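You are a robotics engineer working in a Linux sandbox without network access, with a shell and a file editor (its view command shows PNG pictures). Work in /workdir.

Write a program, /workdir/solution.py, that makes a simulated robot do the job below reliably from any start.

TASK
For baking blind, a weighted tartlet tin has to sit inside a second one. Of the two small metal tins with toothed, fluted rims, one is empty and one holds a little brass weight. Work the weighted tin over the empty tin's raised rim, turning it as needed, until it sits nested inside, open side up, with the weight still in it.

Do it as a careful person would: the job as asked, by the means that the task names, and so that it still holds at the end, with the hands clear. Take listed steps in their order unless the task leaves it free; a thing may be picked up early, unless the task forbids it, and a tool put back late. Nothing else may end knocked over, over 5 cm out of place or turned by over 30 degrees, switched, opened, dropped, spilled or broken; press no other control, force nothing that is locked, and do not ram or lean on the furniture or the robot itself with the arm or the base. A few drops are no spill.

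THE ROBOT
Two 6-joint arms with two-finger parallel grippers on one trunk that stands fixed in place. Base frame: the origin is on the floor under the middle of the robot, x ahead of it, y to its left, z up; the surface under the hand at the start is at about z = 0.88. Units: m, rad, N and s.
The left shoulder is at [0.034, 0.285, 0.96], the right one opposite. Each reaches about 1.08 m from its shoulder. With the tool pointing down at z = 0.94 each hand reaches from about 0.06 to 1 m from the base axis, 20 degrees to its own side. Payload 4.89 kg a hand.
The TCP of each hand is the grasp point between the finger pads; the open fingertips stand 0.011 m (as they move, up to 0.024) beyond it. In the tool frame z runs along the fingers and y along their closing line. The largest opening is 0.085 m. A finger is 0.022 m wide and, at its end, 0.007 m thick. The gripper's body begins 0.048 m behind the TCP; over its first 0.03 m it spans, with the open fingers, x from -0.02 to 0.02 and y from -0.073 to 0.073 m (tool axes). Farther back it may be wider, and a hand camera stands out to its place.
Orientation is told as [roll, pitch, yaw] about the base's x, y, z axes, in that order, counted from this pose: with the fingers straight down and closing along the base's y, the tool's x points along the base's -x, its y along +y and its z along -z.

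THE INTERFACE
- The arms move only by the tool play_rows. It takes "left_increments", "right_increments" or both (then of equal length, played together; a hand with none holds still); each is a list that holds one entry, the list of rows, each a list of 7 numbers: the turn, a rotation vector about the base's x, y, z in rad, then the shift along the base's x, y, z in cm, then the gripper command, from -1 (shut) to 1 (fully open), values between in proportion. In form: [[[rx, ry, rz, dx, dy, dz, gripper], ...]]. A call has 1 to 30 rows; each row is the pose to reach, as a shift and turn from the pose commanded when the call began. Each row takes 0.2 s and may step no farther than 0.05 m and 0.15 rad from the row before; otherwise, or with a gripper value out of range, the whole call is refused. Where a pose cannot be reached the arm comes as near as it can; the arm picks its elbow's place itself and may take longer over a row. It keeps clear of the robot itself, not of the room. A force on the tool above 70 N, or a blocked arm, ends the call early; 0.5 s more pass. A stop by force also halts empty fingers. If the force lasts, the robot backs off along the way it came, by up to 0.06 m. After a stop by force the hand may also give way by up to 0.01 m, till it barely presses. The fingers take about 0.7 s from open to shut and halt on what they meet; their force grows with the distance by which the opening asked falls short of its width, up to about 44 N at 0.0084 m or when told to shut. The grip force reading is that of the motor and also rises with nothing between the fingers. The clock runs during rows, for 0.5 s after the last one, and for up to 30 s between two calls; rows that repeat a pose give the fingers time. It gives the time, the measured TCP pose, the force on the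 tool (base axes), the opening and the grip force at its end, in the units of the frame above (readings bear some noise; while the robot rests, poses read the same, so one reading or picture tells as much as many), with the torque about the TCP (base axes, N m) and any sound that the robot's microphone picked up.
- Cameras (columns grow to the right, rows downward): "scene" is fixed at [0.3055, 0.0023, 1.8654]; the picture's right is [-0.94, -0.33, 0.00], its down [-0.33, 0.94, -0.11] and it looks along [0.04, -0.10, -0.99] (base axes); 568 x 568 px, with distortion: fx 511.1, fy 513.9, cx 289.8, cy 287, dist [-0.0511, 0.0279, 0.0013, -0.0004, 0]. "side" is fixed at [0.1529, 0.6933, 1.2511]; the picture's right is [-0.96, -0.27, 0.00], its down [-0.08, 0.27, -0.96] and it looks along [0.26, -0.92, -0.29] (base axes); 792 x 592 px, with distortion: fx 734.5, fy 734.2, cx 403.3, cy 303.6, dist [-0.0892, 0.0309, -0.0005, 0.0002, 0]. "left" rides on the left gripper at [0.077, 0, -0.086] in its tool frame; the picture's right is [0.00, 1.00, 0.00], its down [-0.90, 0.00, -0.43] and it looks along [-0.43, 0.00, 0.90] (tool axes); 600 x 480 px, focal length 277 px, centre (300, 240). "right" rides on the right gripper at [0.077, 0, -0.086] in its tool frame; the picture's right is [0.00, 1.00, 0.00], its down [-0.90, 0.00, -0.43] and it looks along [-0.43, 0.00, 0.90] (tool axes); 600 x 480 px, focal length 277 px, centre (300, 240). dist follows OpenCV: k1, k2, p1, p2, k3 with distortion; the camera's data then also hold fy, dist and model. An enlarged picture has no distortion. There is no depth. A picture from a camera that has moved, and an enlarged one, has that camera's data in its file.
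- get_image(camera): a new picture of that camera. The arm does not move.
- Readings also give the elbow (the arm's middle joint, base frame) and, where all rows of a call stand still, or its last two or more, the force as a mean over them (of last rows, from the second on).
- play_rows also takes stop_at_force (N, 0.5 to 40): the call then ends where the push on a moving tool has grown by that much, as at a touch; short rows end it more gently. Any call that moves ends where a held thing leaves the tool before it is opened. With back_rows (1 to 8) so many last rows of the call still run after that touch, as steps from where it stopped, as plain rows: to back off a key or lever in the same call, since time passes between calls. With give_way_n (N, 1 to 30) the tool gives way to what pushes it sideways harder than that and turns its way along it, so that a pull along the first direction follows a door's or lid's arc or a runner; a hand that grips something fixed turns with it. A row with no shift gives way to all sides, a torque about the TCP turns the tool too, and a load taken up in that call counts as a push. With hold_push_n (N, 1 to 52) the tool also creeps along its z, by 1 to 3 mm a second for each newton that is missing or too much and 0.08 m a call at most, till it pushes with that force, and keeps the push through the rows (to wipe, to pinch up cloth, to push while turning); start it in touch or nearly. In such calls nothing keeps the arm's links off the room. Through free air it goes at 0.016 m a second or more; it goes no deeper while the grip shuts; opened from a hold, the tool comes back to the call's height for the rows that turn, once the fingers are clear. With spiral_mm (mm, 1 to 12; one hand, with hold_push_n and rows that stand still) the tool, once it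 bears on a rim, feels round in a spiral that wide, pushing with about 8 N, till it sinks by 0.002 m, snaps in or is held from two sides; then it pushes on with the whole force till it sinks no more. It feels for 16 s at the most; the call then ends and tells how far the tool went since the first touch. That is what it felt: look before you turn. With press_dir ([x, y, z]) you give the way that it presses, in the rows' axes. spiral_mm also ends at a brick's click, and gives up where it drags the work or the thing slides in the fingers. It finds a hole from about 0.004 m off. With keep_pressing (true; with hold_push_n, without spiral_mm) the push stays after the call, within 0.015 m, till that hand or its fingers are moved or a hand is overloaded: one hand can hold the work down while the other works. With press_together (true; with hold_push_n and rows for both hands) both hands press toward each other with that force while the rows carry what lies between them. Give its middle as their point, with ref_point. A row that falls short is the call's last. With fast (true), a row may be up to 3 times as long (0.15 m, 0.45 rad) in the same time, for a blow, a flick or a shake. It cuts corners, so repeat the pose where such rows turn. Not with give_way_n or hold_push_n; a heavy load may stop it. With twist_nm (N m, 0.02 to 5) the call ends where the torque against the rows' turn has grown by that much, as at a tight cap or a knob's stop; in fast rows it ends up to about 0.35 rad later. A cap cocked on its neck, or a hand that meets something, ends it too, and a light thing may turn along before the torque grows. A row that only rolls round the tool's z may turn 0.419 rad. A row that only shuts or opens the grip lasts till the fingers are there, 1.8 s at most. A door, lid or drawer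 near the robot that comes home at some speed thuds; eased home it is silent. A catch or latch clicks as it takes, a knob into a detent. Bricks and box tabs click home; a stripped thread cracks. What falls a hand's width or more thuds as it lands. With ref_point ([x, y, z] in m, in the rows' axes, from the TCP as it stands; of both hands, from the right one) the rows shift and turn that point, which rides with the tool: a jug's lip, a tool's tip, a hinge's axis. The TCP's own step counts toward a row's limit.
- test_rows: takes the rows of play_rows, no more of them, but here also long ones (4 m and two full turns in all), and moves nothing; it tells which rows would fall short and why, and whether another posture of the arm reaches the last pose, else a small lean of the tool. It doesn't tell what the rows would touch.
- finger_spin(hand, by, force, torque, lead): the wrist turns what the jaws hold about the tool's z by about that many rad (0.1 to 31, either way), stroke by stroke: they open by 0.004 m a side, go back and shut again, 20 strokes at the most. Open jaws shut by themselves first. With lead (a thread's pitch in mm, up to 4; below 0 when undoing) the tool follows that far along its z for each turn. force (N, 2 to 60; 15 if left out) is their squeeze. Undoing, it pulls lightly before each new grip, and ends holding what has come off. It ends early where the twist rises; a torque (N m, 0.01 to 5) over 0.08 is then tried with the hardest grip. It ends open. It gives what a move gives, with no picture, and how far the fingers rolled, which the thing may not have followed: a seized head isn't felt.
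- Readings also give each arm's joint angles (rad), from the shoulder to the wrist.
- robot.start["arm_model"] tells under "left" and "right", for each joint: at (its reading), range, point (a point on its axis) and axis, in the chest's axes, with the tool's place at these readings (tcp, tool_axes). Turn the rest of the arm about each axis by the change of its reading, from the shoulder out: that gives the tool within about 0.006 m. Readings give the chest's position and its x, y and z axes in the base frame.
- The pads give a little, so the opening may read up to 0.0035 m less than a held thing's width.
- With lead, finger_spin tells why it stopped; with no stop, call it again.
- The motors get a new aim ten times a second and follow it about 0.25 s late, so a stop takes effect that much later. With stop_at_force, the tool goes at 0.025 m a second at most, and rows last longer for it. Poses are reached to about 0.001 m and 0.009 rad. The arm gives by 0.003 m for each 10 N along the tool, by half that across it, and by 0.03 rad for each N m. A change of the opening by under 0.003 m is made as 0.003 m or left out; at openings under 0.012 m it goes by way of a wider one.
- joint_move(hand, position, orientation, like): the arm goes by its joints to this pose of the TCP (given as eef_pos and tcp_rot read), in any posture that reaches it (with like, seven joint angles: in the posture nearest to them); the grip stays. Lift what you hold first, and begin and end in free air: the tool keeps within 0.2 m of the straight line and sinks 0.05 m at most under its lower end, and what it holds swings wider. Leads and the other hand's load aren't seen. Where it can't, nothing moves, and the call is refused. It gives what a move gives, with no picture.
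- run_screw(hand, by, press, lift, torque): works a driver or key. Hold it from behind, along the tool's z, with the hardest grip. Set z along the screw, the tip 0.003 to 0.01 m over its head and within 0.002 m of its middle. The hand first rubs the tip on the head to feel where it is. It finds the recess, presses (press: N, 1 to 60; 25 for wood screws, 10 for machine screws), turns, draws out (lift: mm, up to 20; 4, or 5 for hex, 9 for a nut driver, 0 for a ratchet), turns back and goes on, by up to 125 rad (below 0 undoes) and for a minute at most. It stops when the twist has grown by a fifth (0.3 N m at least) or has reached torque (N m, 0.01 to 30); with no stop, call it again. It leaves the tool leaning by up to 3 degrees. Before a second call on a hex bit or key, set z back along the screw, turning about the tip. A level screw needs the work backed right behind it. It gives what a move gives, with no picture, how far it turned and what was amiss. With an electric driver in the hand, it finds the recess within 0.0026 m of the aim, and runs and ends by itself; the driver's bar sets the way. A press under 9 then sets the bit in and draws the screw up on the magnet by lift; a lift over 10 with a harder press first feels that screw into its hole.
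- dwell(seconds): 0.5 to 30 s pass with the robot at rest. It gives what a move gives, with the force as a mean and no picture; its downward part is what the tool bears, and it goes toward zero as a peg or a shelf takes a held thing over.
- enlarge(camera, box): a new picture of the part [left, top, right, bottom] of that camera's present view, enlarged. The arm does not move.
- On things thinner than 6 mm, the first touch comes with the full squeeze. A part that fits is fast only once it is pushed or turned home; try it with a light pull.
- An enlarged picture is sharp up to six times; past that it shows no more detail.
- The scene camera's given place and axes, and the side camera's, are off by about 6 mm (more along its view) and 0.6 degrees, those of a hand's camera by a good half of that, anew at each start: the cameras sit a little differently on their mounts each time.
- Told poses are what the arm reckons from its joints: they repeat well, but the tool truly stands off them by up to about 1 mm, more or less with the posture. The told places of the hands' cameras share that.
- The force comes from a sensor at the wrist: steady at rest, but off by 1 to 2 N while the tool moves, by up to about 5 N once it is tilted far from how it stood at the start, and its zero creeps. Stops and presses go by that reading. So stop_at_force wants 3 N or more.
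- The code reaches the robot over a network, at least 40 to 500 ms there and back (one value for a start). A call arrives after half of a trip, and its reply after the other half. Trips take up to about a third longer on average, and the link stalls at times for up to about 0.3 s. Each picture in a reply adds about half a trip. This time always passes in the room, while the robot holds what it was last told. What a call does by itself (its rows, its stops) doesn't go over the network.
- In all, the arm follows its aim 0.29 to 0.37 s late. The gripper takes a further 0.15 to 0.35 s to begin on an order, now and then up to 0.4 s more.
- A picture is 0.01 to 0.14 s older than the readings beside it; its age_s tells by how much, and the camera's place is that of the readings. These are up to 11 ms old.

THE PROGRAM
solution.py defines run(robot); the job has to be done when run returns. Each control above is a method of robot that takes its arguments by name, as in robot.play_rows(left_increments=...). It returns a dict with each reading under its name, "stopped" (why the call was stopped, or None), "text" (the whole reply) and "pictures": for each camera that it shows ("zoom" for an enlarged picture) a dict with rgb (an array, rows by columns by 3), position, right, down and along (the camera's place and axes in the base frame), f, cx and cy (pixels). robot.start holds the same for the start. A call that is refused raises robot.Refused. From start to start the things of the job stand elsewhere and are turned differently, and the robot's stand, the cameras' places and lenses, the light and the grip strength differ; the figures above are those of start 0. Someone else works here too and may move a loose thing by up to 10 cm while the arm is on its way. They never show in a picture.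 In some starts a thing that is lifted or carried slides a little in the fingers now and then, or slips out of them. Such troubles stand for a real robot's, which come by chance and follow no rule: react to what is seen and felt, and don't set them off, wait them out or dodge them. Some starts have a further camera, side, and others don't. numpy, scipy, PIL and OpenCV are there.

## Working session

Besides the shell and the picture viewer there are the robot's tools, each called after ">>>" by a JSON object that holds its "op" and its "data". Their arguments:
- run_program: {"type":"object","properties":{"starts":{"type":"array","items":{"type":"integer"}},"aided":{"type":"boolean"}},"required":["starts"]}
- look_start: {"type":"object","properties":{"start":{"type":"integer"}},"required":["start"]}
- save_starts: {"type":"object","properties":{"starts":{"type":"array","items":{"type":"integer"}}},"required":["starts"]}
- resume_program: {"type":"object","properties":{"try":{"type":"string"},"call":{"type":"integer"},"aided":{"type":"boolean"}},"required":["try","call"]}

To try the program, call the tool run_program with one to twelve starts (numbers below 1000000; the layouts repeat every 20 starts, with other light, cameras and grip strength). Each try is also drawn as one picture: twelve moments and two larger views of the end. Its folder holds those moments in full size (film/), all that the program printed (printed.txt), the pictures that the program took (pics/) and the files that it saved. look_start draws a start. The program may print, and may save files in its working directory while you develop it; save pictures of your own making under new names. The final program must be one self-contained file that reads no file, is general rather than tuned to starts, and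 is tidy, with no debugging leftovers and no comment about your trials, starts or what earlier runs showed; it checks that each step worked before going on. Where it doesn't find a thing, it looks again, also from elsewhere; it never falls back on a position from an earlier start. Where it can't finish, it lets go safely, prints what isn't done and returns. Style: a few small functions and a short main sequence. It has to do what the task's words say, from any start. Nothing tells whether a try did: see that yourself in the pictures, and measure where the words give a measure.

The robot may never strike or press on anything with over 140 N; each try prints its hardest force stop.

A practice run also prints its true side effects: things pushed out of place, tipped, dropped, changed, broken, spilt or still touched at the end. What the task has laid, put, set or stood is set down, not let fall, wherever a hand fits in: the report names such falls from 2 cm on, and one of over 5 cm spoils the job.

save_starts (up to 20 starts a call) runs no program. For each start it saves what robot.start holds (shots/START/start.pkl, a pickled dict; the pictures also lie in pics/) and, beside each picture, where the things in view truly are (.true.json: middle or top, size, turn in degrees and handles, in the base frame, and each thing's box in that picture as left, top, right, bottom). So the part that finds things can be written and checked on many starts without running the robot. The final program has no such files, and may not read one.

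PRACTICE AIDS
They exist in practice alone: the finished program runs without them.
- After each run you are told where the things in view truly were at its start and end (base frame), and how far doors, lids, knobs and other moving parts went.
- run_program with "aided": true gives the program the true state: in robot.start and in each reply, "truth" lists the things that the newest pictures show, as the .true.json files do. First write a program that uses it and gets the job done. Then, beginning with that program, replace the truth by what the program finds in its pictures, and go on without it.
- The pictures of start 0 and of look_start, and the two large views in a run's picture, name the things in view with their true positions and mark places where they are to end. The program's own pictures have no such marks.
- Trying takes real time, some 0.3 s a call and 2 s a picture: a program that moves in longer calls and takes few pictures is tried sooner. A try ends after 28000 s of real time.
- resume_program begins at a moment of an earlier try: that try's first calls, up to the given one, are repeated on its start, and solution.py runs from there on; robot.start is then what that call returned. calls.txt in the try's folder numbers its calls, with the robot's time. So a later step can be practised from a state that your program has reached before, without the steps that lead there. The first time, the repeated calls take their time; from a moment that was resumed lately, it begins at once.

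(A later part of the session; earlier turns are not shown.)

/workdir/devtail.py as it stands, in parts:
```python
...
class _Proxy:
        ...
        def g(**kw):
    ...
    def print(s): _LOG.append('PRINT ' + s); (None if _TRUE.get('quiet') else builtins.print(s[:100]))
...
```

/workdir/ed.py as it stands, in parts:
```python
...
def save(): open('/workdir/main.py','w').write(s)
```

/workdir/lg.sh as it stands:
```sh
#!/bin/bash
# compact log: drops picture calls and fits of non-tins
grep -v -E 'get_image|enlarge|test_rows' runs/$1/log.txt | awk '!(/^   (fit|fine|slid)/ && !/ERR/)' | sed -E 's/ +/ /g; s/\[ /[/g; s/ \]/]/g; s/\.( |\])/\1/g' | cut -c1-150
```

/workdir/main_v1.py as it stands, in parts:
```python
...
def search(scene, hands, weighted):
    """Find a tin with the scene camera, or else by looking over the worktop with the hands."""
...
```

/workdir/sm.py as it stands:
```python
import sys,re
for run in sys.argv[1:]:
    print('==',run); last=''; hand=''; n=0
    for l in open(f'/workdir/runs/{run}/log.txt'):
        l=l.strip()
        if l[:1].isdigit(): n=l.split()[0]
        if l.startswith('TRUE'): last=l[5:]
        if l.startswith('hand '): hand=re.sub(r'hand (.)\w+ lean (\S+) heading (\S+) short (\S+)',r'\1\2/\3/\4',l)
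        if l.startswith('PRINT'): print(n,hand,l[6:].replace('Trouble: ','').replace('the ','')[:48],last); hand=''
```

>>> {"op": "run_program", "data": {"starts": [22,23,24,27,28,29,30,31,221,237,241,257]}}

```text
start 22: the program ran to its end; ended at 114 s after 61 calls; force stops 0; side effects: none; picture: runs/018_start22/film.png
truly, at the start (base frame, m): fluted tartlet tin middle [0.4, 0.1, 0.889], turned 120.0 degrees; fluted tartlet tin middle [0.418, -0.127, 0.889], turned -65.0 degrees; lettuce leaf middle [0.638, 0.289, 0.912], turned 145.0 degrees; lettuce leaf middle [0.658, 0.299, 0.905], turned 120.0 degrees; pudding basin middle [0.63, -0.19, 0.908], turned 90.0 degrees; salad bowl middle [0.66, 0.3, 0.91], turned 90.0 degrees; apple middle [0.633, 0.094, 0.909], turned 91.0 degrees; lettuce leaf middle [0.66, 0.3, 0.893], turned 90.0 degrees; twenty gram weight middle [0.4, 0.1, 0.893], turned 90.0 degrees; dial middle [0.62, -0.45, 0.928], turned to 0.0 degrees (shut 0.0, open 355.0); sponge middle [0.565, 0.47, 0.895]; kitchen timer middle [0.62, -0.45, 0.897], turned -90.0 degrees; onion middle [0.636, -0.034, 0.91], turned 90.0 degrees; five hundred gram weight middle [0.8, -0.22, 0.906], turned -90.0 degrees; rice jug middle [0.758, -0.43, 0.925], turned -180.0 degrees; two hundred gram weight middle [0.8, -0.158, 0.899], turned -90.0 degrees
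truly, at the end (base frame, m): fluted tartlet tin middle [0.418, -0.127, 0.9], turned 115.0 degrees; fluted tartlet tin middle [0.418, -0.127, 0.889], turned -65.0 degrees; dial middle [0.62, -0.45, 0.928], turned to 0.0 degrees (shut 0.0, open 355.0); sponge middle [0.565, 0.47, 0.895]; kitchen timer middle [0.62, -0.45, 0.897], turned -90.0 degrees; churn crank middle [0.699, 0.571, 0.99], turned to -0.1 degrees (shut 0.0, open 360.0); lettuce leaf middle [0.638, 0.289, 0.912], turned 145.0 degrees; lettuce leaf middle [0.658, 0.299, 0.905], turned 120.0 degrees; salad bowl middle [0.66, 0.3, 0.91], turned 90.0 degrees; lettuce leaf middle [0.66, 0.3, 0.893], turned 90.0 degrees; butter churn middle [0.701, 0.58, 0.98], turned -90.0 degrees; pudding basin middle [0.63, -0.19, 0.908], turned 90.0 degrees; nutcracker lever middle [0.67, -0.75, 1.122], turned to -95.0 degrees (shut -95.0, open 3.0); twenty gram weight middle [0.418, -0.127, 0.904], turned 85.0 degrees; rice jug middle [0.758, -0.43, 0.925], turned -180.0 degrees
truly, parts that move: dial turns from 0 (shut) to 355 (open) degrees: 0 at the start, 0 to 0 on the way, 0 at the end; churn crank turns from 0 (shut) to 360 (open) degrees: -0.1 at the start, -0.1 to -0.1 on the way, -0.1 at the end; nutcracker lever turns from -95 (shut) to 3 (open) degrees: -95 at the start, -95 to -95 on the way, -95 at the end

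start 23: the program ran to its end; ended at 94 s after 62 calls; force stops 0; side effects: none; picture: runs/018_start23/film.png
truly, at the start (base frame, m): fluted tartlet tin middle [0.4, 0.15, 0.889], turned 120.0 degrees; fluted tartlet tin middle [0.441, 0.043, 0.889], turned 114.0 degrees; churn crank middle [0.699, 0.621, 0.99], turned to -0.1 degrees (shut 0.0, open 360.0); lettuce leaf middle [0.638, 0.339, 0.912], turned 145.0 degrees; lettuce leaf middle [0.658, 0.349, 0.905], turned 120.0 degrees; salad bowl middle [0.66, 0.35, 0.91], turned 90.0 degrees; lettuce leaf middle [0.66, 0.35, 0.893], turned 90.0 degrees; sponge middle [0.565, 0.52, 0.895]; onion middle [0.636, 0.016, 0.91], turned 90.0 degrees; pudding basin middle [0.63, -0.14, 0.908], turned 90.0 degrees; butter churn middle [0.701, 0.63, 0.98], turned -90.0 degrees; twenty gram weight middle [0.4, 0.15, 0.893], turned 90.0 degrees; apple middle [0.633, 0.144, 0.909], turned 91.0 degrees; salad spinner lid middle [0.957, 0.34, 1.01], turned to -0.0 degrees (shut 0.0, open 100.0); spinner basket middle [0.96, 0.34, 0.934], turned to -0.0 degrees (shut 0.0, open 360.0); hundred gram weight middle [0.8, -0.046, 0.895], turned -90.0 degrees
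truly, at the end (base frame, m): fluted tartlet tin middle [0.441, 0.043, 0.9], turned 114.0 degrees; fluted tartlet tin middle [0.441, 0.043, 0.889], turned 114.0 degrees; dial middle [0.62, -0.4, 0.928], turned to 0.0 degrees (shut 0.0, open 355.0); sponge middle [0.565, 0.52, 0.895]; kitchen timer middle [0.62, -0.4, 0.897], turned -90.0 degrees; lettuce leaf middle [0.638, 0.339, 0.912], turned 145.0 degrees; lettuce leaf middle [0.658, 0.349, 0.905], turned 120.0 degrees; salad bowl middle [0.66, 0.35, 0.91], turned 90.0 degrees; lettuce leaf middle [0.66, 0.35, 0.893], turned 90.0 degrees; nutcracker lever middle [0.67, -0.7, 1.122], turned to -95.0 degrees (shut -95.0, open 3.0); rice jug middle [0.758, -0.38, 0.925], turned -180.0 degrees; butter churn middle [0.701, 0.63, 0.98], turned -90.0 degrees; apple middle [0.633, 0.144, 0.909], turned 91.0 degrees; pudding basin middle [0.63, -0.14, 0.908], turned 90.0 degrees
truly, parts that move: churn crank turns from 0 (shut) to 360 (open) degrees: -0.1 at the start, -0.1 to -0.1 on the way, -0.1 at the end; salad spinner lid turns from 0 (shut) to 100 (open) degrees: -0 at the start, -0 to -0 on the way, -0 at the end; spinner basket turns from 0 (shut) to 360 (open) degrees: -0 at the start, -0 to -0 on the way, -0 at the end; dial turns from 0 (shut) to 355 (open) degrees: 0 at the start, 0 to 0 on the way, 0 at the end; nutcracker lever turns from -95 (shut) to 3 (open) degrees: -95 at the start, -95 to -95 on the way, -95 at the end

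start 24: the program ran to its end; ended at 100 s after 61 calls; force stops 0; side effects: none; picture: runs/018_start24/film.png
truly, at the start (base frame, m): fluted tartlet tin middle [0.35, 0.1, 0.889], turned 120.0 degrees; fluted tartlet tin middle [0.344, -0.19, 0.889], turned 123.0 degrees; apple middle [0.583, 0.094, 0.909], turned 91.0 degrees; lettuce leaf middle [0.588, 0.289, 0.912], turned 145.0 degrees; salad bowl middle [0.61, 0.3, 0.91], turned 90.0 degrees; lettuce leaf middle [0.608, 0.299, 0.905], turned 120.0 degrees; lettuce leaf middle [0.61, 0.3, 0.893], turned 90.0 degrees; onion middle [0.586, -0.034, 0.91], turned 90.0 degrees; dial middle [0.57, -0.45, 0.928], turned to 0.0 degrees (shut 0.0, open 355.0); twenty gram weight middle [0.35, 0.1, 0.893], turned 90.0 degrees; pudding basin middle [0.58, -0.19, 0.908], turned 90.0 degrees; kitchen timer middle [0.57, -0.45, 0.897], turned -90.0 degrees; salad spinner crank middle [0.91, 0.115, 1.08], turned to 0.0 degrees (shut 0.0, open 360.0); fifty gram weight middle [0.75, -0.034, 0.892], turned -90.0 degrees; rice jug middle [0.708, -0.43, 0.925], turned -180.0 degrees; sponge middle [0.515, 0.47, 0.895]
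truly, at the end (base frame, m): fluted tartlet tin middle [0.344, -0.19, 0.9], turned 124.0 degrees; fluted tartlet tin middle [0.344, -0.189, 0.889], turned 123.0 degrees; dial middle [0.57, -0.45, 0.928], turned to 0.0 degrees (shut 0.0, open 355.0); sponge middle [0.515, 0.47, 0.895]; kitchen timer middle [0.57, -0.45, 0.897], turned -90.0 degrees; churn crank middle [0.649, 0.571, 0.99], turned to -0.1 degrees (shut 0.0, open 360.0); lettuce leaf middle [0.588, 0.289, 0.912], turned 145.0 degrees; lettuce leaf middle [0.608, 0.299, 0.905], turned 120.0 degrees; salad bowl middle [0.61, 0.3, 0.91], turned 90.0 degrees; lettuce leaf middle [0.61, 0.3, 0.893], turned 90.0 degrees; butter churn middle [0.651, 0.58, 0.98], turned -90.0 degrees; rice jug middle [0.708, -0.43, 0.925], turned -180.0 degrees; twenty gram weight middle [0.344, -0.19, 0.904], turned 93.0 degrees; nutcracker lever middle [0.62, -0.75, 1.122], turned to -95.0 degrees (shut -95.0, open 3.0); pudding basin middle [0.58, -0.19, 0.908], turned 90.0 degrees; apple middle [0.583, 0.094, 0.909], turned 91.0 degrees
truly, parts that move: dial turns from 0 (shut) to 355 (open) degrees: 0 at the start, 0 to 0 on the way, 0 at the end; salad spinner crank turns from 0 (shut) to 360 (open) degrees: 0 at the start, 0 to 0 on the way, 0 at the end; churn crank turns from 0 (shut) to 360 (open) degrees: -0.1 at the start, -0.1 to -0.1 on the way, -0.1 at the end; nutcracker lever turns from -95 (shut) to 3 (open) degrees: -95 at the start, -95 to -95 on the way, -95 at the end

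start 27: the program ran to its end; ended at 104 s after 61 calls; force stops 0; side effects: none; picture: runs/018_start27/film.png
truly, at the start (base frame, m): fluted tartlet tin middle [0.35, 0.1, 0.889], turned 120.0 degrees; fluted tartlet tin middle [0.347, -0.123, 0.889], turned -140.0 degrees; dial middle [0.57, -0.45, 0.928], turned to 0.0 degrees (shut 0.0, open 355.0); pudding basin middle [0.58, -0.19, 0.908], turned 90.0 degrees; kitchen timer middle [0.57, -0.45, 0.897], turned -90.0 degrees; rice jug middle [0.708, -0.43, 0.925], turned -180.0 degrees; lettuce leaf middle [0.588, 0.29, 0.912], turned 145.0 degrees; apple middle [0.583, 0.094, 0.909], turned 91.0 degrees; lettuce leaf middle [0.608, 0.3, 0.905], turned 120.0 degrees; salad bowl middle [0.61, 0.3, 0.91], turned 90.0 degrees; five hundred gram weight middle [0.75, -0.22, 0.906], turned -90.0 degrees; lettuce leaf middle [0.61, 0.3, 0.893], turned 90.0 degrees; two hundred gram weight middle [0.75, -0.158, 0.899], turned -90.0 degrees; twenty gram weight middle [0.35, 0.1, 0.893], turned 90.0 degrees; right balance pan middle [0.91, -0.215, 0.999], turned to -0.0 degrees (shut -12.0, open 12.0); onion middle [0.586, -0.034, 0.91], turned 90.0 degrees
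truly, at the end (base frame, m): fluted tartlet tin middle [0.347, -0.123, 0.9], turned 131.0 degrees; fluted tartlet tin middle [0.347, -0.123, 0.889], turned -139.0 degrees; dial middle [0.57, -0.45, 0.928], turned to 0.0 degrees (shut 0.0, open 355.0); sponge middle [0.515, 0.47, 0.895]; kitchen timer middle [0.57, -0.45, 0.897], turned -90.0 degrees; churn crank middle [0.649, 0.571, 0.99], turned to -0.1 degrees (shut 0.0, open 360.0); lettuce leaf middle [0.588, 0.29, 0.912], turned 145.0 degrees; lettuce leaf middle [0.608, 0.3, 0.905], turned 120.0 degrees; salad bowl middle [0.61, 0.3, 0.91], turned 90.0 degrees; lettuce leaf middle [0.61, 0.3, 0.893], turned 90.0 degrees; butter churn middle [0.65, 0.58, 0.98], turned -90.0 degrees; rice jug middle [0.708, -0.43, 0.925], turned -180.0 degrees; nutcracker lever middle [0.62, -0.75, 1.122], turned to -95.0 degrees (shut -95.0, open 3.0); pudding basin middle [0.58, -0.19, 0.908], turned 90.0 degrees; twenty gram weight middle [0.347, -0.124, 0.904], turned 101.0 degrees; apple middle [0.583, 0.094, 0.909], turned 91.0 degrees
truly, parts that move: dial turns from 0 (shut) to 355 (open) degrees: 0 at the start, 0 to 0 on the way, 0 at the end; right balance pan turns from -12 (shut) to 12 (open) degrees: -0 at the start, -0 to -0 on the way, -0 at the end; nutcracker lever turns from -95 (shut) to 3 (open) degrees: -95 at the start, -95 to -95 on the way, -95 at the end; salad spinner crank turns from 0 (shut) to 360 (open) degrees: 0 at the start, 0 to 0 on the way, 0 at the end; churn crank turns from 0 (shut) to 360 (open) degrees: -0.1 at the start, -0.1 to -0.1 on the way, -0.1 at the end

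start 28: the program ran to its end; ended at 102 s after 61 calls; force stops 0; side effects: none; picture: runs/018_start28/film.png
truly, at the start (base frame, m): fluted tartlet tin middle [0.35, 0.1, 0.889], turned 120.0 degrees; fluted tartlet tin middle [0.429, -0.115, 0.889], turned 167.0 degrees; lettuce leaf middle [0.588, 0.289, 0.912], turned 145.0 degrees; pudding basin middle [0.58, -0.19, 0.908], turned 90.0 degrees; lettuce leaf middle [0.608, 0.299, 0.905], turned 120.0 degrees; salad bowl middle [0.61, 0.3, 0.91], turned 90.0 degrees; apple middle [0.583, 0.094, 0.909], turned 91.0 degrees; lettuce leaf middle [0.61, 0.3, 0.893], turned 90.0 degrees; dial middle [0.57, -0.45, 0.928], turned to 0.0 degrees (shut 0.0, open 355.0); onion middle [0.586, -0.034, 0.91], turned 90.0 degrees; twenty gram weight middle [0.35, 0.1, 0.893], turned 90.0 degrees; kitchen timer middle [0.57, -0.45, 0.897], turned -90.0 degrees; five hundred gram weight middle [0.75, -0.22, 0.906], turned -90.0 degrees; sponge middle [0.515, 0.47, 0.895]; two hundred gram weight middle [0.75, -0.158, 0.899], turned -90.0 degrees; rice jug middle [0.708, -0.43, 0.925], turned -180.0 degrees
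truly, at the end (base frame, m): fluted tartlet tin middle [0.43, -0.114, 0.9], turned 107.0 degrees; fluted tartlet tin middle [0.43, -0.115, 0.889], turned 168.0 degrees; dial middle [0.57, -0.45, 0.928], turned to 0.0 degrees (shut 0.0, open 355.0); sponge middle [0.515, 0.47, 0.895]; kitchen timer middle [0.57, -0.45, 0.897], turned -90.0 degrees; churn crank middle [0.649, 0.571, 0.99], turned to -0.1 degrees (shut 0.0, open 360.0); lettuce leaf middle [0.588, 0.289, 0.912], turned 145.0 degrees; lettuce leaf middle [0.608, 0.299, 0.905], turned 120.0 degrees; salad bowl middle [0.61, 0.3, 0.91], turned 90.0 degrees; lettuce leaf middle [0.61, 0.3, 0.893], turned 90.0 degrees; butter churn middle [0.651, 0.58, 0.98], turned -90.0 degrees; rice jug middle [0.708, -0.43, 0.925], turned -180.0 degrees; nutcracker lever middle [0.62, -0.75, 1.122], turned to -95.0 degrees (shut -95.0, open 3.0); pudding basin middle [0.58, -0.19, 0.908], turned 90.0 degrees; twenty gram weight middle [0.43, -0.114, 0.904], turned 77.0 degrees; apple middle [0.583, 0.094, 0.909], turned 91.0 degrees
truly, parts that move: dial turns from 0 (shut) to 355 (open) degrees: 0 at the start, 0 to 0 on the way, 0 at the end; churn crank turns from 0 (shut) to 360 (open) degrees: -0.1 at the start, -0.1 to -0.1 on the way, -0.1 at the end; nutcracker lever turns from -95 (shut) to 3 (open) degrees: -95 at the start, -95 to -95 on the way, -95 at the end

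start 29: the program ran to its end; ended at 101 s after 62 calls; force stops 0; side effects: none; picture: runs/018_start29/film.png
truly, at the start (base frame, m): fluted tartlet tin middle [0.35, 0.15, 0.889], turned 120.0 degrees; fluted tartlet tin middle [0.327, -0.021, 0.889], turned -50.0 degrees; pudding basin middle [0.58, -0.14, 0.908], turned 90.0 degrees; onion middle [0.586, 0.016, 0.91], turned 90.0 degrees; lettuce leaf middle [0.588, 0.339, 0.912], turned 145.0 degrees; churn crank middle [0.649, 0.621, 0.99], turned to -0.1 degrees (shut 0.0, open 360.0); lettuce leaf middle [0.608, 0.349, 0.905], turned 120.0 degrees; salad bowl middle [0.61, 0.35, 0.91], turned 90.0 degrees; lettuce leaf middle [0.61, 0.35, 0.893], turned 90.0 degrees; sponge middle [0.515, 0.52, 0.895]; two hundred gram weight middle [0.75, -0.108, 0.899], turned -90.0 degrees; five hundred gram weight middle [0.75, -0.17, 0.906], turned -90.0 degrees; hundred gram weight middle [0.75, -0.046, 0.895], turned -90.0 degrees; butter churn middle [0.651, 0.63, 0.98], turned -90.0 degrees; fifty gram weight middle [0.75, 0.016, 0.892], turned -90.0 degrees; apple middle [0.583, 0.144, 0.909], turned 91.0 degrees
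truly, at the end (base frame, m): fluted tartlet tin middle [0.327, -0.021, 0.9], turned 130.0 degrees; fluted tartlet tin middle [0.327, -0.021, 0.889], turned -50.0 degrees; dial middle [0.57, -0.4, 0.928], turned to 0.0 degrees (shut 0.0, open 355.0); kitchen timer middle [0.57, -0.4, 0.897], turned -90.0 degrees; sponge middle [0.515, 0.52, 0.895]; lettuce leaf middle [0.588, 0.339, 0.912], turned 145.0 degrees; lettuce leaf middle [0.608, 0.349, 0.905], turned 120.0 degrees; salad bowl middle [0.61, 0.35, 0.91], turned 90.0 degrees; lettuce leaf middle [0.61, 0.35, 0.893], turned 90.0 degrees; nutcracker lever middle [0.62, -0.7, 1.122], turned to -95.0 degrees (shut -95.0, open 3.0); churn crank middle [0.649, 0.621, 0.99], turned to -0.1 degrees (shut 0.0, open 360.0); rice jug middle [0.708, -0.38, 0.925], turned -180.0 degrees; butter churn middle [0.651, 0.63, 0.98], turned -90.0 degrees; apple middle [0.583, 0.144, 0.909], turned 91.0 degrees; pudding basin middle [0.58, -0.14, 0.908], turned 90.0 degrees
truly, parts that move: churn crank turns from 0 (shut) to 360 (open) degrees: -0.1 at the start, -0.1 to -0.1 on the way, -0.1 at the end; dial turns from 0 (shut) to 355 (open) degrees: 0 at the start, 0 to 0 on the way, 0 at the end; nutcracker lever turns from -95 (shut) to 3 (open) degrees: -95 at the start, -95 to -95 on the way, -95 at the end; salad spinner lid turns from 0 (shut) to 100 (open) degrees: -0 at the start, -0 to -0 on the way, -0 at the end

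start 30: the program ran to its end; ended at 107 s after 61 calls; force stops 0; side effects: none; picture: runs/018_start30/film.png
truly, at the start (base frame, m): fluted tartlet tin middle [0.35, 0.1, 0.889], turned 120.0 degrees; fluted tartlet tin middle [0.414, 0.0, 0.889], turned -153.0 degrees; pudding basin middle [0.58, -0.19, 0.908], turned 90.0 degrees; lettuce leaf middle [0.588, 0.289, 0.912], turned 145.0 degrees; lettuce leaf middle [0.608, 0.299, 0.905], turned 120.0 degrees; salad bowl middle [0.61, 0.3, 0.91], turned 90.0 degrees; lettuce leaf middle [0.61, 0.3, 0.893], turned 90.0 degrees; apple middle [0.583, 0.094, 0.909], turned 91.0 degrees; onion middle [0.586, -0.034, 0.91], turned 90.0 degrees; sponge middle [0.515, 0.47, 0.895]; twenty gram weight middle [0.35, 0.1, 0.893], turned 90.0 degrees; dial middle [0.57, -0.45, 0.928], turned to 0.0 degrees (shut 0.0, open 355.0); five hundred gram weight middle [0.75, -0.22, 0.906], turned -90.0 degrees; two hundred gram weight middle [0.75, -0.158, 0.899], turned -90.0 degrees; kitchen timer middle [0.57, -0.45, 0.897], turned -90.0 degrees; hundred gram weight middle [0.75, -0.096, 0.895], turned -90.0 degrees
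truly, at the end (base frame, m): fluted tartlet tin middle [0.414, 0.0, 0.9], turned 116.0 degrees; fluted tartlet tin middle [0.414, 0.0, 0.889], turned -154.0 degrees; dial middle [0.57, -0.45, 0.928], turned to 0.0 degrees (shut 0.0, open 355.0); sponge middle [0.515, 0.47, 0.895]; kitchen timer middle [0.57, -0.45, 0.897], turned -90.0 degrees; lettuce leaf middle [0.588, 0.289, 0.912], turned 145.0 degrees; lettuce leaf middle [0.608, 0.299, 0.905], turned 120.0 degrees; salad bowl middle [0.61, 0.3, 0.91], turned 90.0 degrees; lettuce leaf middle [0.61, 0.3, 0.893], turned 90.0 degrees; butter churn middle [0.651, 0.58, 0.98], turned -90.0 degrees; rice jug middle [0.708, -0.43, 0.925], turned -180.0 degrees; nutcracker lever middle [0.62, -0.75, 1.122], turned to -95.0 degrees (shut -95.0, open 3.0); pudding basin middle [0.58, -0.19, 0.908], turned 90.0 degrees; apple middle [0.583, 0.094, 0.909], turned 91.0 degrees
truly, parts that move: dial turns from 0 (shut) to 355 (open) degrees: 0 at the start, 0 to 0 on the way, 0 at the end; churn crank turns from 0 (shut) to 360 (open) degrees: -0.1 at the start, -0.1 to -0.1 on the way, -0.1 at the end; nutcracker lever turns from -95 (shut) to 3 (open) degrees: -95 at the start, -95 to -95 on the way, -95 at the end

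start 31: the program ran to its end; ended at 119 s after 64 calls; force stops 0; side effects: none; picture: runs/018_start31/film.png
truly, at the start (base frame, m): fluted tartlet tin middle [0.4, 0.1, 0.889], turned 120.0 degrees; fluted tartlet tin middle [0.484, -0.083, 0.889], turned -150.0 degrees; lettuce leaf middle [0.638, 0.289, 0.912], turned 145.0 degrees; lettuce leaf middle [0.658, 0.299, 0.905], turned 120.0 degrees; salad bowl middle [0.66, 0.3, 0.91], turned 90.0 degrees; apple middle [0.633, 0.094, 0.909], turned 91.0 degrees; lettuce leaf middle [0.66, 0.3, 0.893], turned 90.0 degrees; pudding basin middle [0.63, -0.19, 0.908], turned 90.0 degrees; dial middle [0.62, -0.45, 0.928], turned to 0.0 degrees (shut 0.0, open 355.0); twenty gram weight middle [0.4, 0.1, 0.893], turned 90.0 degrees; kitchen timer middle [0.62, -0.45, 0.897], turned -90.0 degrees; onion middle [0.636, -0.034, 0.91], turned 90.0 degrees; sponge middle [0.565, 0.47, 0.895]; salad spinner crank middle [0.96, 0.115, 1.08], turned to 0.0 degrees (shut 0.0, open 360.0); salad spinner lid middle [0.957, 0.29, 1.01], turned to -0.0 degrees (shut 0.0, open 100.0); five hundred gram weight middle [0.8, -0.22, 0.906], turned -90.0 degrees
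truly, at the end (base frame, m): fluted tartlet tin middle [0.485, -0.083, 0.9], turned 120.0 degrees; fluted tartlet tin middle [0.485, -0.084, 0.889], turned -150.0 degrees; dial middle [0.62, -0.45, 0.928], turned to 0.0 degrees (shut 0.0, open 355.0); sponge middle [0.565, 0.47, 0.895]; kitchen timer middle [0.62, -0.45, 0.897], turned -90.0 degrees; churn crank middle [0.699, 0.571, 0.99], turned to -0.1 degrees (shut 0.0, open 360.0); lettuce leaf middle [0.638, 0.289, 0.912], turned 145.0 degrees; lettuce leaf middle [0.658, 0.299, 0.905], turned 120.0 degrees; salad bowl middle [0.66, 0.3, 0.91], turned 90.0 degrees; lettuce leaf middle [0.66, 0.3, 0.893], turned 90.0 degrees; butter churn middle [0.701, 0.58, 0.98], turned -90.0 degrees; pudding basin middle [0.63, -0.19, 0.908], turned 90.0 degrees; nutcracker lever middle [0.67, -0.75, 1.122], turned to -95.0 degrees (shut -95.0, open 3.0); rice jug middle [0.758, -0.43, 0.925], turned -180.0 degrees; twenty gram weight middle [0.485, -0.084, 0.904], turned 90.0 degrees; coffee mill crank middle [0.67, 0.79, 1.113], turned to -0.0 degrees (shut 0.0, open 360.0)
truly, parts that move: dial turns from 0 (shut) to 355 (open) degrees: 0 at the start, 0 to 0 on the way, 0 at the end; salad spinner crank turns from 0 (shut) to 360 (open) degrees: 0 at the start, 0 to 0 on the way, 0 at the end; salad spinner lid turns from 0 (shut) to 100 (open) degrees: -0 at the start, -0 to -0 on the way, -0 at the end; churn crank turns from 0 (shut) to 360 (open) degrees: -0.1 at the start, -0.1 to -0.1 on the way, -0.1 at the end; coffee mill crank turns from 0 (shut) to 360 (open) degrees: -0 at the start, -0 to -0 on the way, -0 at the end; nutcracker lever turns from -95 (shut) to 3 (open) degrees: -95 at the start, -95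 to -95 on the way, -95 at the end

start 221: the program ran to its end; ended at 120 s after 77 calls; force stops 0; side effects: none; picture: runs/018_start221/film.png
truly, at the start (base frame, m): fluted tartlet tin middle [0.884, 0.035, 0.889], turned 165.0 degrees; fluted tartlet tin middle [0.947, -0.033, 0.889], turned -149.0 degrees; sponge middle [0.739, 0.414, 0.895]; churn crank middle [0.762, 0.58, 0.99], turned to -0.1 degrees (shut 0.0, open 360.0); butter churn middle [0.757, 0.587, 0.98], turned -45.0 degrees
truly, at the end (base frame, m): fluted tartlet tin middle [0.946, -0.033, 0.9], turned 151.0 degrees; fluted tartlet tin middle [0.947, -0.033, 0.889], turned -149.0 degrees; churn crank middle [0.762, 0.58, 0.99], turned to -0.1 degrees (shut 0.0, open 360.0); sponge middle [0.739, 0.414, 0.895]; coffee mill drawer middle [0.528, 0.74, 0.92], slid to 0.0 (shut 0.0, open 0.078); coffee mill middle [0.546, 0.758, 0.985], turned -45.0 degrees; butter churn middle [0.757, 0.587, 0.98], turned -45.0 degrees
truly, parts that move: churn crank turns from 0 (shut) to 360 (open) degrees: -0.1 at the start, -0.1 to -0.1 on the way, -0.1 at the end; coffee mill drawer slides from 0 (shut) to 78 (open) mm: 0 at the start, 0 to 0 on the way, 0 at the end

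start 237: the program ran to its end; ended at 109 s after 72 calls; force stops 0; side effects: none; picture: runs/018_start237/film.png
truly, at the start (base frame, m): fluted tartlet tin middle [0.813, 0.106, 0.889], turned 165.0 degrees; fluted tartlet tin middle [0.943, -0.124, 0.889], turned -34.0 degrees; sponge middle [0.668, 0.484, 0.895]; lettuce leaf middle [0.848, 0.408, 0.912], turned -170.0 degrees; lettuce leaf middle [0.854, 0.429, 0.905], turned 165.0 degrees; churn crank middle [0.692, 0.651, 0.99], turned to -0.1 degrees (shut 0.0, open 360.0); salad bowl middle [0.856, 0.431, 0.91], turned 135.0 degrees; twenty gram weight middle [0.813, 0.106, 0.893], turned 135.0 degrees; lettuce leaf middle [0.856, 0.431, 0.893], turned 135.0 degrees
truly, at the end (base frame, m): fluted tartlet tin middle [0.942, -0.124, 0.9], turned 147.0 degrees; fluted tartlet tin middle [0.942, -0.124, 0.889], turned -33.0 degrees; sponge middle [0.668, 0.484, 0.895]; churn crank middle [0.692, 0.651, 0.99], turned to -0.1 degrees (shut 0.0, open 360.0); butter churn middle [0.686, 0.658, 0.98], turned -45.0 degrees
truly, parts that move: churn crank turns from 0 (shut) to 360 (open) degrees: -0.1 at the start, -0.1 to -0.1 on the way, -0.1 at the end; dial turns from 0 (shut) to 355 (open) degrees: 0 at the start, 0 to 0 on the way, 0 at the end

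start 241: the program ran to its end; ended at 126 s after 78 calls; force stops 0; side effects: none; picture: runs/018_start241/film.png
truly, at the start (base frame, m): fluted tartlet tin middle [0.884, 0.035, 0.889], turned 165.0 degrees; fluted tartlet tin middle [0.947, -0.033, 0.889], turned -149.0 degrees; sponge middle [0.739, 0.414, 0.895]
truly, at the end (base frame, m): fluted tartlet tin middle [0.946, -0.034, 0.9], turned 152.0 degrees; fluted tartlet tin middle [0.946, -0.034, 0.889], turned -148.0 degrees; coffee mill crank middle [0.587, 0.714, 1.113], turned to -0.0 degrees (shut 0.0, open 360.0); churn crank middle [0.762, 0.58, 0.99], turned to -0.1 degrees (shut 0.0, open 360.0); sponge middle [0.739, 0.414, 0.895]; coffee mill drawer middle [0.528, 0.74, 0.92], slid to 0.0 (shut 0.0, open 0.078); coffee mill middle [0.546, 0.758, 0.985], turned -45.0 degrees; butter churn middle [0.757, 0.587, 0.98], turned -45.0 degrees
truly, parts that move: coffee mill crank turns from 0 (shut) to 360 (open) degrees: -0 at the start, -0 to -0 on the way, -0 at the end; churn crank turns from 0 (shut) to 360 (open) degrees: -0.1 at the start, -0.1 to -0.1 on the way, -0.1 at the end; coffee mill drawer slides from 0 (shut) to 78 (open) mm: 0 at the start, 0 to 0 on the way, 0 at the end

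start 257: the program ran to its end; ended at 121 s after 73 calls; force stops 0; side effects: none; picture: runs/018_start257/film.png
truly, at the start (base frame, m): fluted tartlet tin middle [0.813, 0.106, 0.889], turned 165.0 degrees; fluted tartlet tin middle [0.943, -0.124, 0.889], turned -34.0 degrees; sponge middle [0.668, 0.484, 0.895]; twenty gram weight middle [0.813, 0.106, 0.893], turned 135.0 degrees; lettuce leaf middle [0.848, 0.408, 0.912], turned -170.0 degrees; lettuce leaf middle [0.854, 0.429, 0.905], turned 165.0 degrees
truly, at the end (base frame, m): fluted tartlet tin middle [0.942, -0.124, 0.9], turned 147.0 degrees; fluted tartlet tin middle [0.942, -0.125, 0.889], turned -34.0 degrees; sponge middle [0.668, 0.484, 0.895]; churn crank middle [0.692, 0.651, 0.99], turned to -0.1 degrees (shut 0.0, open 360.0); butter churn middle [0.686, 0.658, 0.98], turned -45.0 degrees
truly, parts that move: churn crank turns from 0 (shut) to 360 (open) degrees: -0.1 at the start, -0.1 to -0.1 on the way, -0.1 at the end; dial turns from 0 (shut) to 355 (open) degrees: 0 at the start, 0 to 0 on the way, 0 at the end
```

View /workdir/runs/018_start30/film.png

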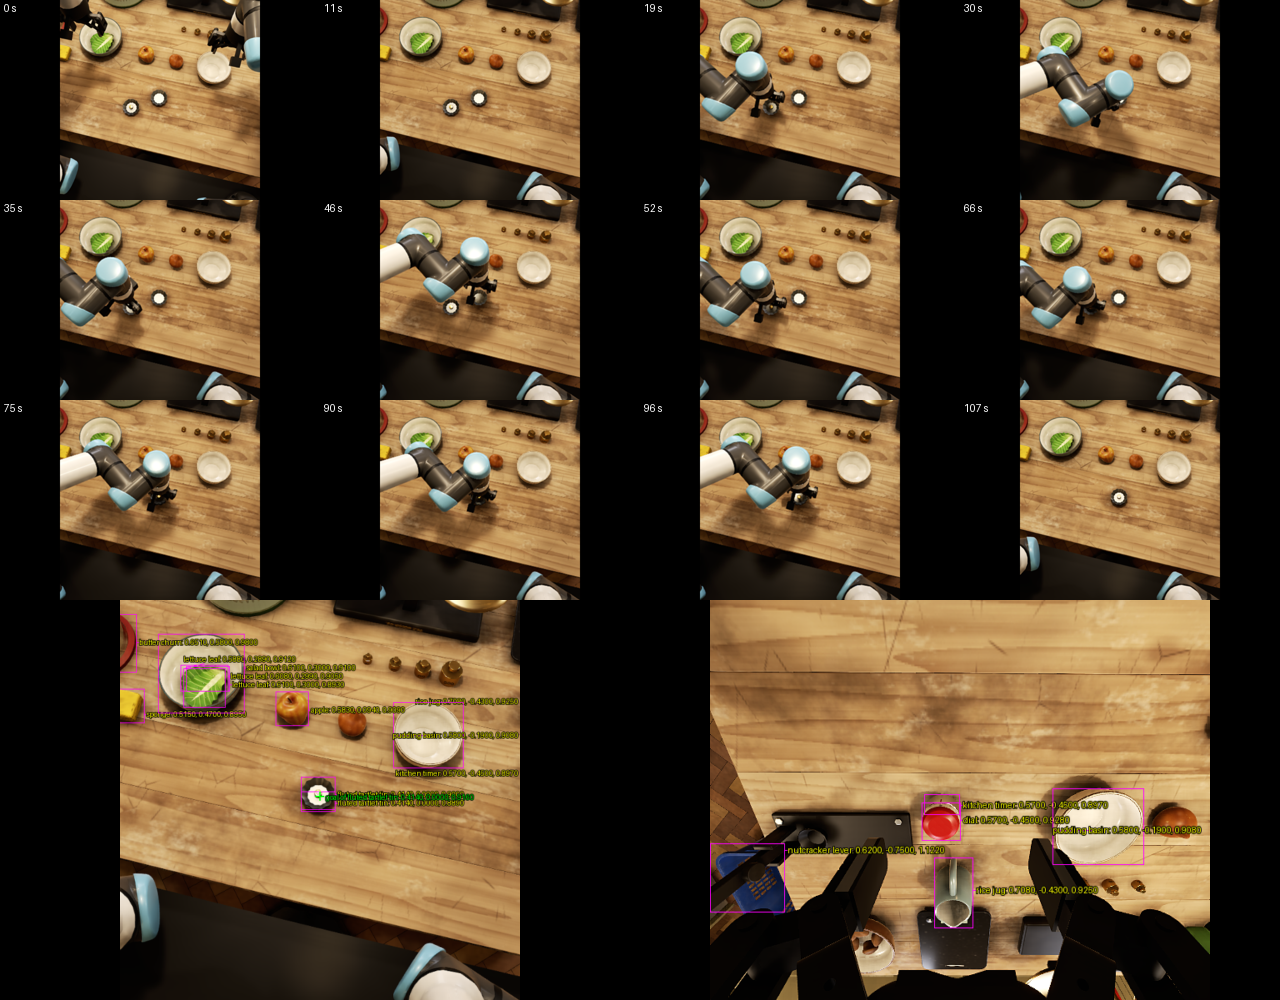

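```bash
cd /workdir && cp main.py main_v3.py; for r in runs/018_*; do echo "$(basename $r) $(grep -E 'touch|rubbed|final|calib|PRINT' $r/log.txt | sed -E 's/ +/ /g; s/\] \[.*//; s/Done.*/Done/; s/misfit ([0-9.]+).*/m\1/' | tr '\n' ' ')"; done; ls runs/018_start30/pics | tail -5; ls runs/018_start30/film
```

```text
018_start22  calib [ 2.4 -1.9 -2.5] m0.7  touch [ 0.3 0.5 -0.7]  rubbed [ 0.3 0.2 -0.6]  final [-0.5 0.1 10.9] tilt 0.4 turn 0.1 PRINT Done 
018_start221  calib [ 5.4 0. -9.8] m0.4  touch [ 0.4 0.7 -0.4]  rubbed [ 0.2 0.4 -0.5]  final [ 0. 0.1 10.9] tilt 0.9 turn 0.1 PRINT Done 
018_start23  calib [ 0.3 0.9 -4.3] m0.8  touch [ 0.1 0. -0.9]  rubbed [ 0.2 -0.1 -0.9]  final [-0.4 0.2 11.2] tilt 0.4 turn 0.1 PRINT Done 
018_start237  calib [ 1.6 1.1 -6.1] m0.4  touch [ 0.3 0.3 -1. ]  rubbed [ 0.2 0.6 -1. ]  final [ 0.4 0.1 10.5] tilt 0.2 turn 0.0 PRINT Done 
018_start24  calib [ 0.9 -0.6 -4.2] m0.4  touch [ 0.2 -0. -0.2]  rubbed [ 0.1 0.4 -0.2]  final [-0.4 -0.1 10.9] tilt 1.0 turn -0.1 PRINT Done 
018_start241  calib [ 4.2 -4. -6.2] m0.3  touch [-0.1 0.1 -0.8]  rubbed [-0.6 -0.1 -0.8]  final [-0.2 0. 10.8] tilt 0.6 turn 0.1 PRINT Done 
018_start257  calib [ 5.1 0.7 -6.7] m0.4  touch [-0.2 -0.3 -0.7]  rubbed [-0.1 -0.4 -0.7]  final [ 0. 0.1 10.5] tilt 0.5 turn 1.0 PRINT Done 
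018_start27  calib [-0.8 5.8 0.5] m0.4  touch [-0.4 -0.3 -0.8]  rubbed [-0.1 -0.4 -0.8]  final [-0.3 -0.1 11.2] tilt 0.5 turn 0.4 PRINT Done 
018_start28  calib [ 0.4 -1.7 -8.6] m0.3  touch [0. 0.9 0.2]  rubbed [ 0.3 0.5 -0.2]  final [-0.4 0.1 10.6] tilt 3.4 turn -0.9 PRINT Done 
018_start29  calib [ 3. -1.1 -5.4] m0.6  touch [ 0. -0.1 -0.7]  rubbed [ 0. 0. -0.7]  final [-0.7 -0.1 10.9] tilt 0.1 turn 0.0 PRINT Done 
018_start30  calib [ 4.2 -1. 0.4] m0.7  touch [ 0.3 -0.2 -0.2]  rubbed [ 0.2 -0.6 -0.2]  final [-0.4 -0. 11.5] tilt 0.4 turn -0.2 PRINT Done 
018_start31  calib [-5.4 3.9 -3.1] m0.4  touch [-0.2 -0.2 0.2]  rubbed [ 0.6 -0.7 0.1]  final [-0.6 0.1 11.7] tilt 0.4 turn -0.1 PRINT Done 
067_zoom.png
068_left.json
068_left.png
070_zoom.json
070_zoom.png
00_0s.png
01_11s.png
02_19s.png
03_30s.png
04_35s.png
05_46s.png
06_52s.png
07_66s.png
08_75s.png
09_90s.png
10_96s.png
11_107s.png
```

```bash
cd /workdir && python3 -c "
from PIL import Image
import numpy as np
a=Image.open('runs/018_start30/film.png').convert('RGB').crop((290,770,490,820))
b=np.array(a).astype(int); g=np.clip((b[...,1]-np.maximum(b[...,0],b[...,2]))*3,0,255).astype('uint8')
o=Image.new('RGB',(1400,500))
o.paste(a.resize((1000,250),Image.LANCZOS),(0,0)); o.paste(Image.fromarray(g).resize((1000,250),Image.LANCZOS),(0,250))
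z=Image.open('runs/018_start30/pics/070_zoom.png'); z.thumbnail((400,500)); o.paste(z,(1000,0)); o.save('v/goal.png')"
```

```text
(no output)
```

View /workdir/v/goal.png

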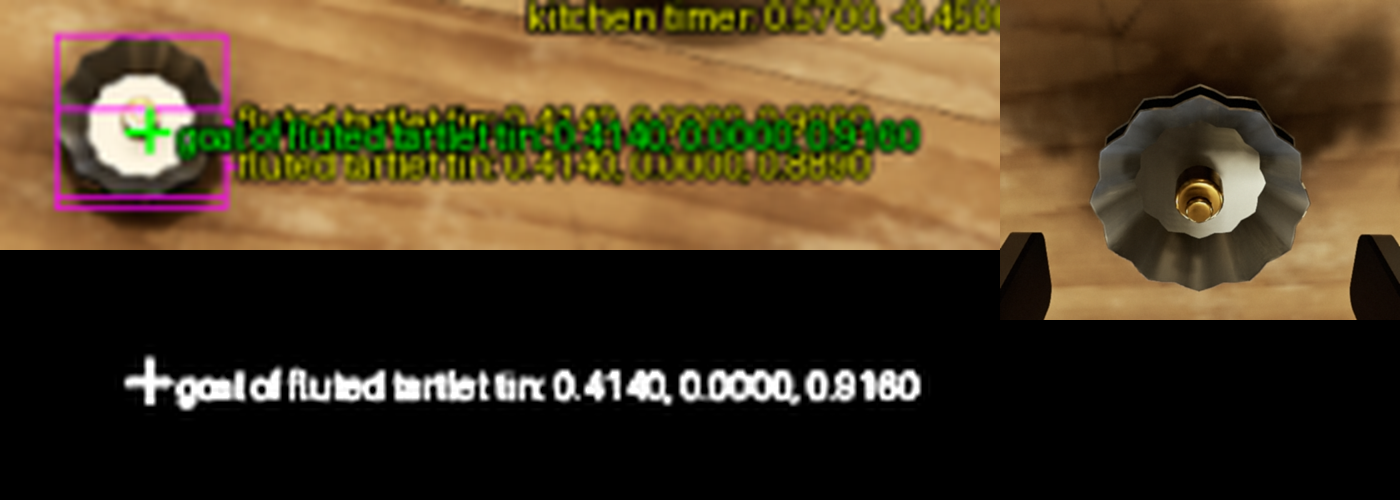

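```bash
cd /workdir && for r in runs/018_*; do echo "$(basename $r) $(grep -E 'calib' $r/log.txt | sed -E 's/ +/ /g; s/.*misfit [0-9.]+//')"; done | cut -c1-50 | paste - - ; ./lg.sh 017_start26 | awk '/^113 /,/^149 /' | head -40
```

```text
018_start22  [400.3 99.8 896.3] ph0.5 t[-0.1 -0.2]	018_start221  [883.8 35.2 895.9] ph15.2 t[0.1 0. ]
018_start23  [399.5 149.4 895.4] ph0.5 t[-0.3 -0.8	018_start237  [812.6 106.8 895. ] ph15.4 t[-0.5 0.
018_start24  [349.9 100. 895.9] ph29.9 t[ 0.4 -0.4	018_start241  [884.2 34.6 896.1] ph15.0 t[0.1 0.1]
018_start257  [813.5 105.8 895.6] ph14.8 t[-0.6 -0	018_start27  [349.4 100. 895.9] ph29.8 t[ 0. -0.5]
018_start28  [349.7 99.9 895.7] ph0.4 t[-0. 0.1]	018_start29  [350.3 149.8 895.8] ph0.0 t[-0.2 -0.2
018_start30  [349.9 99.8 896.1] ph29.5 t[ 0.3 -0.6	018_start31  [399.7 99.9 896. ] ph29.5 t[ 0.1 -0.3
113 r t190.1 [0.4501, -0.4206, 1.1731] r[0 -0 0] Fz0.4 g0.0767/0.1 
PRINT Trouble: no camera shows both the tin with the weight in it and the empty one
114 r t191.2 [0.4503, -0.4205, 1.1731] r[0 -0 0] Fz0.8 g0.0767/0.0 
115 l t192.5 [0.4499, 0.42, 1.1735] r[0 -0 0] Fz0.0 g0.0765/0.0 
122 l t203.1 [0.3495, 0.1649, 1.1284] r[0 -0 0] Fz-0.4 g0.0765/0.1 
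129 l t214.9 [0.4494, 0.4199, 1.1729] r[0 0 0] Fz-0.5 g0.0765/0.1 
130 r t217.6 [0.3489, -0.1642, 1.1286] r[-0 0 0] Fz0.6 g0.0767/0.1 
 fit sh1.00 s0.93 g0.20 b0.070 cov0 [281.5 -199 911.1] ph27.0 t[16.2 -13] ERR [-1 1.8 3.7] tt22
 fine [281.5 -199.8 908.5] ph26.6 t[18 -12.7] ERR [-1 1.3 1.2] tt22
 fit sh0.46 s0.89 g0.49 b0.000 cov1 [280 -200 905.1] ph27.6 t[0 0] ERR [-4 -1 -2.7] tt22
 fine [280.4 -200.5 900.9] ph27.6 t[0 0] ERR [-0.6 1.5 5.1] tt0
 slid [280.5 -201.1 896] ph27.6 t[0 0] ERR [-0.5 0.9 0.2] tt0
136 r t226.7 [0.4496, -0.4207, 1.1735] r[0 -0 0] Fz0.4 g0.0767/0.0 
 hand right lean 0 heading 55 short 0
138 r t229.9 [0.2815, -0.1989, 0.9786] r[0 0 55] Fz1.1 g0.0767/0.1 
 fit sh1.00 s0.97 g0.08 b0.051 cov0 [282.3 -201.3 908.3] ph27.7 t[20.1 -8.8] ERR [-0.7 -0 1] tt22
 fit sh1.00 s0.97 g0.08 b0.050 cov0 [282.2 -201.1 908.7] ph27.8 t[17.3 -7.9] ERR [-0.8 -0.1 1.3] tt22
146 r t242.6 [0.2817, -0.199, 0.9788] r[0 0 55] Fz1.1 g0.0767/0.1 
147 r t244.2 [0.2818, -0.199, 1.0137] r[0 0 55] Fz0.3 g0.0767/0.0 
148 r t245.8 [0.3071, -0.232, 1.0932] r[0 0 55] Fz0.4 g0.0767/0.1 
149 r t248.4 [0.4493, -0.4204, 1.1721] r[0 0 0] Fz0.8 g0.0767/0.0 
```

```bash
cd /workdir && cat show.py t_all.py
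```

```text
import sys, pickle, cv2, numpy as np
def DBG(*a): pass
exec(open('main.py').read())
def load(run):
    F = pickle.load(open(f'runs/{run}/fits.pkl','rb'))
    for f in F: f['run'] = run
    return F
def pic_of(f): return {**f['pic'], 'rgb': cv2.imdecode(f['pic']['rgb'], 1)}
def draw(f, tins, size=520):
    pic = pic_of(f); im = pic['rgb'][..., ::-1].copy()
    k = size / max(im.shape[:2]); im = cv2.resize(im, None, fx=k, fy=k, interpolation=cv2.INTER_AREA)
    for t in tins:
        if t is None: continue
        for p in (project(pic, t.outline())[::4] + 0.5) * k - 0.5: cv2.circle(im, tuple(np.int32(p.round())), 0, (0, 0, 255), -1)
    out = np.zeros((size, size, 3), np.uint8); out[:im.shape[0], :im.shape[1]] = im[:size, :size]
    cv2.putText(out, f"{f['run']} {f['n']}", (3, size - 5), 0, 0.45, (0, 255, 0), 1)
    return out
def grid(ims, n):
    ims = ims + [0 * ims[0]] * (-len(ims) % n)
    cv2.imwrite('v/m.png', np.vstack([np.hstack(ims[i:i + n]) for i in range(0, len(ims), n)]))
if __name__ == '__main__':
    ims = []
    for a in sys.argv[1:]:
        run, ns = a.split(':'); F = load(run)
        for n in ns.split(','):
            f = [f for f in F if f['n'] == int(n)][0] if int(n) > 0 else F[int(n)]
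            ims.append(draw(f, [fit_tin(pic_of(f), f['spot'], f['cover'] and Tin(*f['cover']))]))
    grid(ims, 3)
import show, time
from show import *
from multiprocessing import Pool
L=[]
show.DBG=lambda s,*a: L.append(s)
def job(f):
    L.clear(); t0=time.time()
    pic=pic_of(f); t=fit_tin(pic,f['spot']-(0.002*UP if f['run']<'014' and f['spot'][2]>0.8975 else 0),f['cover'] and Tin(*f['cover']))
    s=f"{f['run']} {f['n']} {L[0] if L else ''} {time.time()-t0:.1f}s"
    if t is None: return s+' NONE'
    mid=t.centre-t.axes(0).apply(0.0068*UP)
    T=min(f['truth'],key=lambda T:np.linalg.norm(mid-T['centre']))
    return s+f" {(1000*(mid-T['centre'])).round(1)} z{T['centre'][2]} t{np.degrees(np.linalg.norm(t.tilt)):.1f}/{T['tilt']}"
if __name__=='__main__':
    J=[f for run in sys.argv[2:] for f in load(run) if eval(sys.argv[1])]
    print('\n'.join(Pool(2).map(job,J)))
```

```bash
cd /workdir && cat > st.py <<'EOF'
import re,glob,numpy as np
R=[]
for f in sorted(glob.glob('runs/01[4-7]_*/log.txt')):
    for l in open(f):
        m=re.match(r'   fit sh(\S+) s(\S+) g(\S+) b(\S+) cov(\d)',l)
        if m:
            e=re.search(r'ERR \[(.*?)\]',l); e=np.array(e.group(1).split(),float) if e else None
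            R.append((*map(float,m.groups()), 0 if e is None else 1, 99 if e is None else np.hypot(*e[:2])))
R=np.array(R)
for cov in (0,1):
  for true in (0,1):
    S=R[(R[:,4]==cov)&(R[:,5]==true)]
    print('cov',cov,'near tin',true,len(S))
    H=np.histogram2d(S[:,1],S[:,2],[[-1,.5,.6,.7,.8,.9,1.01],[-9,0,.05,.1,.2,9]])[0].astype(int)
    for s,h in zip(['<.5','.5','.6','.7','.8','.9'],H): print('  ',s,h)
EOF
python3 st.py; python3 sm.py 017_start177 >/dev/null; ./lg.sh 017_start177 | awk '/^10[0-9] /,/^122 /' | head -30
```

```text
cov 0 near tin 0 887
   <.5 [  4 636 165  29  21]
   .5 [0 0 5 4 3]
   .6 [ 0  0  1 15  0]
   .7 [0 0 0 0 0]
   .8 [0 1 0 0 0]
   .9 [0 3 0 0 0]
cov 0 near tin 1 588
   <.5 [0 0 6 1 1]
   .5 [0 0 1 2 2]
   .6 [0 0 0 0 5]
   .7 [ 0  0  1  9 89]
   .8 [ 0  0  0  7 62]
   .9 [  0  10  20  56 316]
cov 1 near tin 0 299
   <.5 [ 11 269  16   0   1]
   .5 [0 0 0 0 0]
   .6 [0 0 1 0 0]
   .7 [0 0 0 0 0]
   .8 [1 0 0 0 0]
   .9 [0 0 0 0 0]
cov 1 near tin 1 322
   <.5 [23 31  6  0  0]
   .5 [16  1  1  0  2]
   .6 [15  0  0  0  0]
   .7 [14  0  0  0  0]
   .8 [ 6  0  0  0 22]
   .9 [ 27   0   0   0 158]
102 r t121.1 [0.9383, -0.1211, 0.931] r[-0 -25 -31] Fz1.1 g0.076/0.0 
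103 r t123.6 [0.9381, -0.121, 0.9205] r[-0 -25 -31] Fz0.1 g0.076/0.0 stop 
104 r t125.0 [0.9381, -0.1211, 0.9205] r[-0 -25 -31] Fz0.6 g0.0626/0.0 
105 r t126.1 [0.9382, -0.1211, 0.922] r[-0 -25 -31] Fz0.5 g0.0626/0.1 
106 r t127.5 [0.9382, -0.1211, 0.9222] r[-0 -25 -31] Fz0.5 g0.0572/19.1 
 TRUE (938,-121,900 y148 t22) (943,-123,889 y-33 t0) (950,-129,899 y100 t22)
107 r t128.8 [0.9383, -0.1214, 0.9265] r[-0 -25 -31] Fz0.0 g0.0572/19.2 
 TRUE (938,-121,905 y148 t22) (943,-123,889 y-33 t0) (950,-129,904 y100 t22)
108 r t130.2 [0.9385, -0.1211, 0.9334] r[-0 -25 -31] Fz-0.5 g0.0572/19.2 
 TRUE (938,-121,912 y148 t22) (943,-123,889 y-33 t0) (950,-129,910 y100 t22)
 fit sh1.00 s0.56 g0.06 b0.190 cov0 [956.6 -131.8 907.5] ph13.1 t[10.5 18.3] ERR [11.5 -7.6 12.1] tt0
116 r t145.5 [0.9384, -0.1209, 0.9374] r[-0 -25 -31] Fz-0.3 g0.0572/19.0 
 TRUE (938,-121,916 y148 t22) (943,-123,889 y-33 t0) (950,-129,915 y100 t22)
117 r t149.2 [0.8111, 0.1058, 0.9383] r[0 -25 -18] Fz-0.4 g0.0572/19.0 
 TRUE (811,106,916 y161 t23) (943,-123,889 y-33 t0) (824,101,915 y113 t23)
118 r t153.0 [0.8108, 0.1062, 0.9183] r[0 -25 -18] Fz1.5 g0.0572/19.3 stop row 16 (right hand): the force on the tool change
 TRUE (811,106,897 y161 t23) (943,-123,889 y-33 t0) (824,102,895 y113 t23)
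119 r t154.4 [0.8108, 0.1062, 0.9183] r[0 -25 -18] Fz0.6 g0.076/0.1 
 TRUE (806,108,889 y161 t0) (943,-123,889 y-33 t0) (815,103,893 y131 t0)
120 r t155.9 [0.8107, 0.1066, 0.9532] r[0 -25 -18] Fz-0.3 g0.076/0.0 
121 r t157.9 [0.7564, 0.0272, 1.0956] r[0 -25 -18] Fz-0.1 g0.076/0.0 
122 r t162.1 [0.4499, -0.4192, 1.1731] r[-0 -0 -0] Fz0.4 g0.076/0.1 
```

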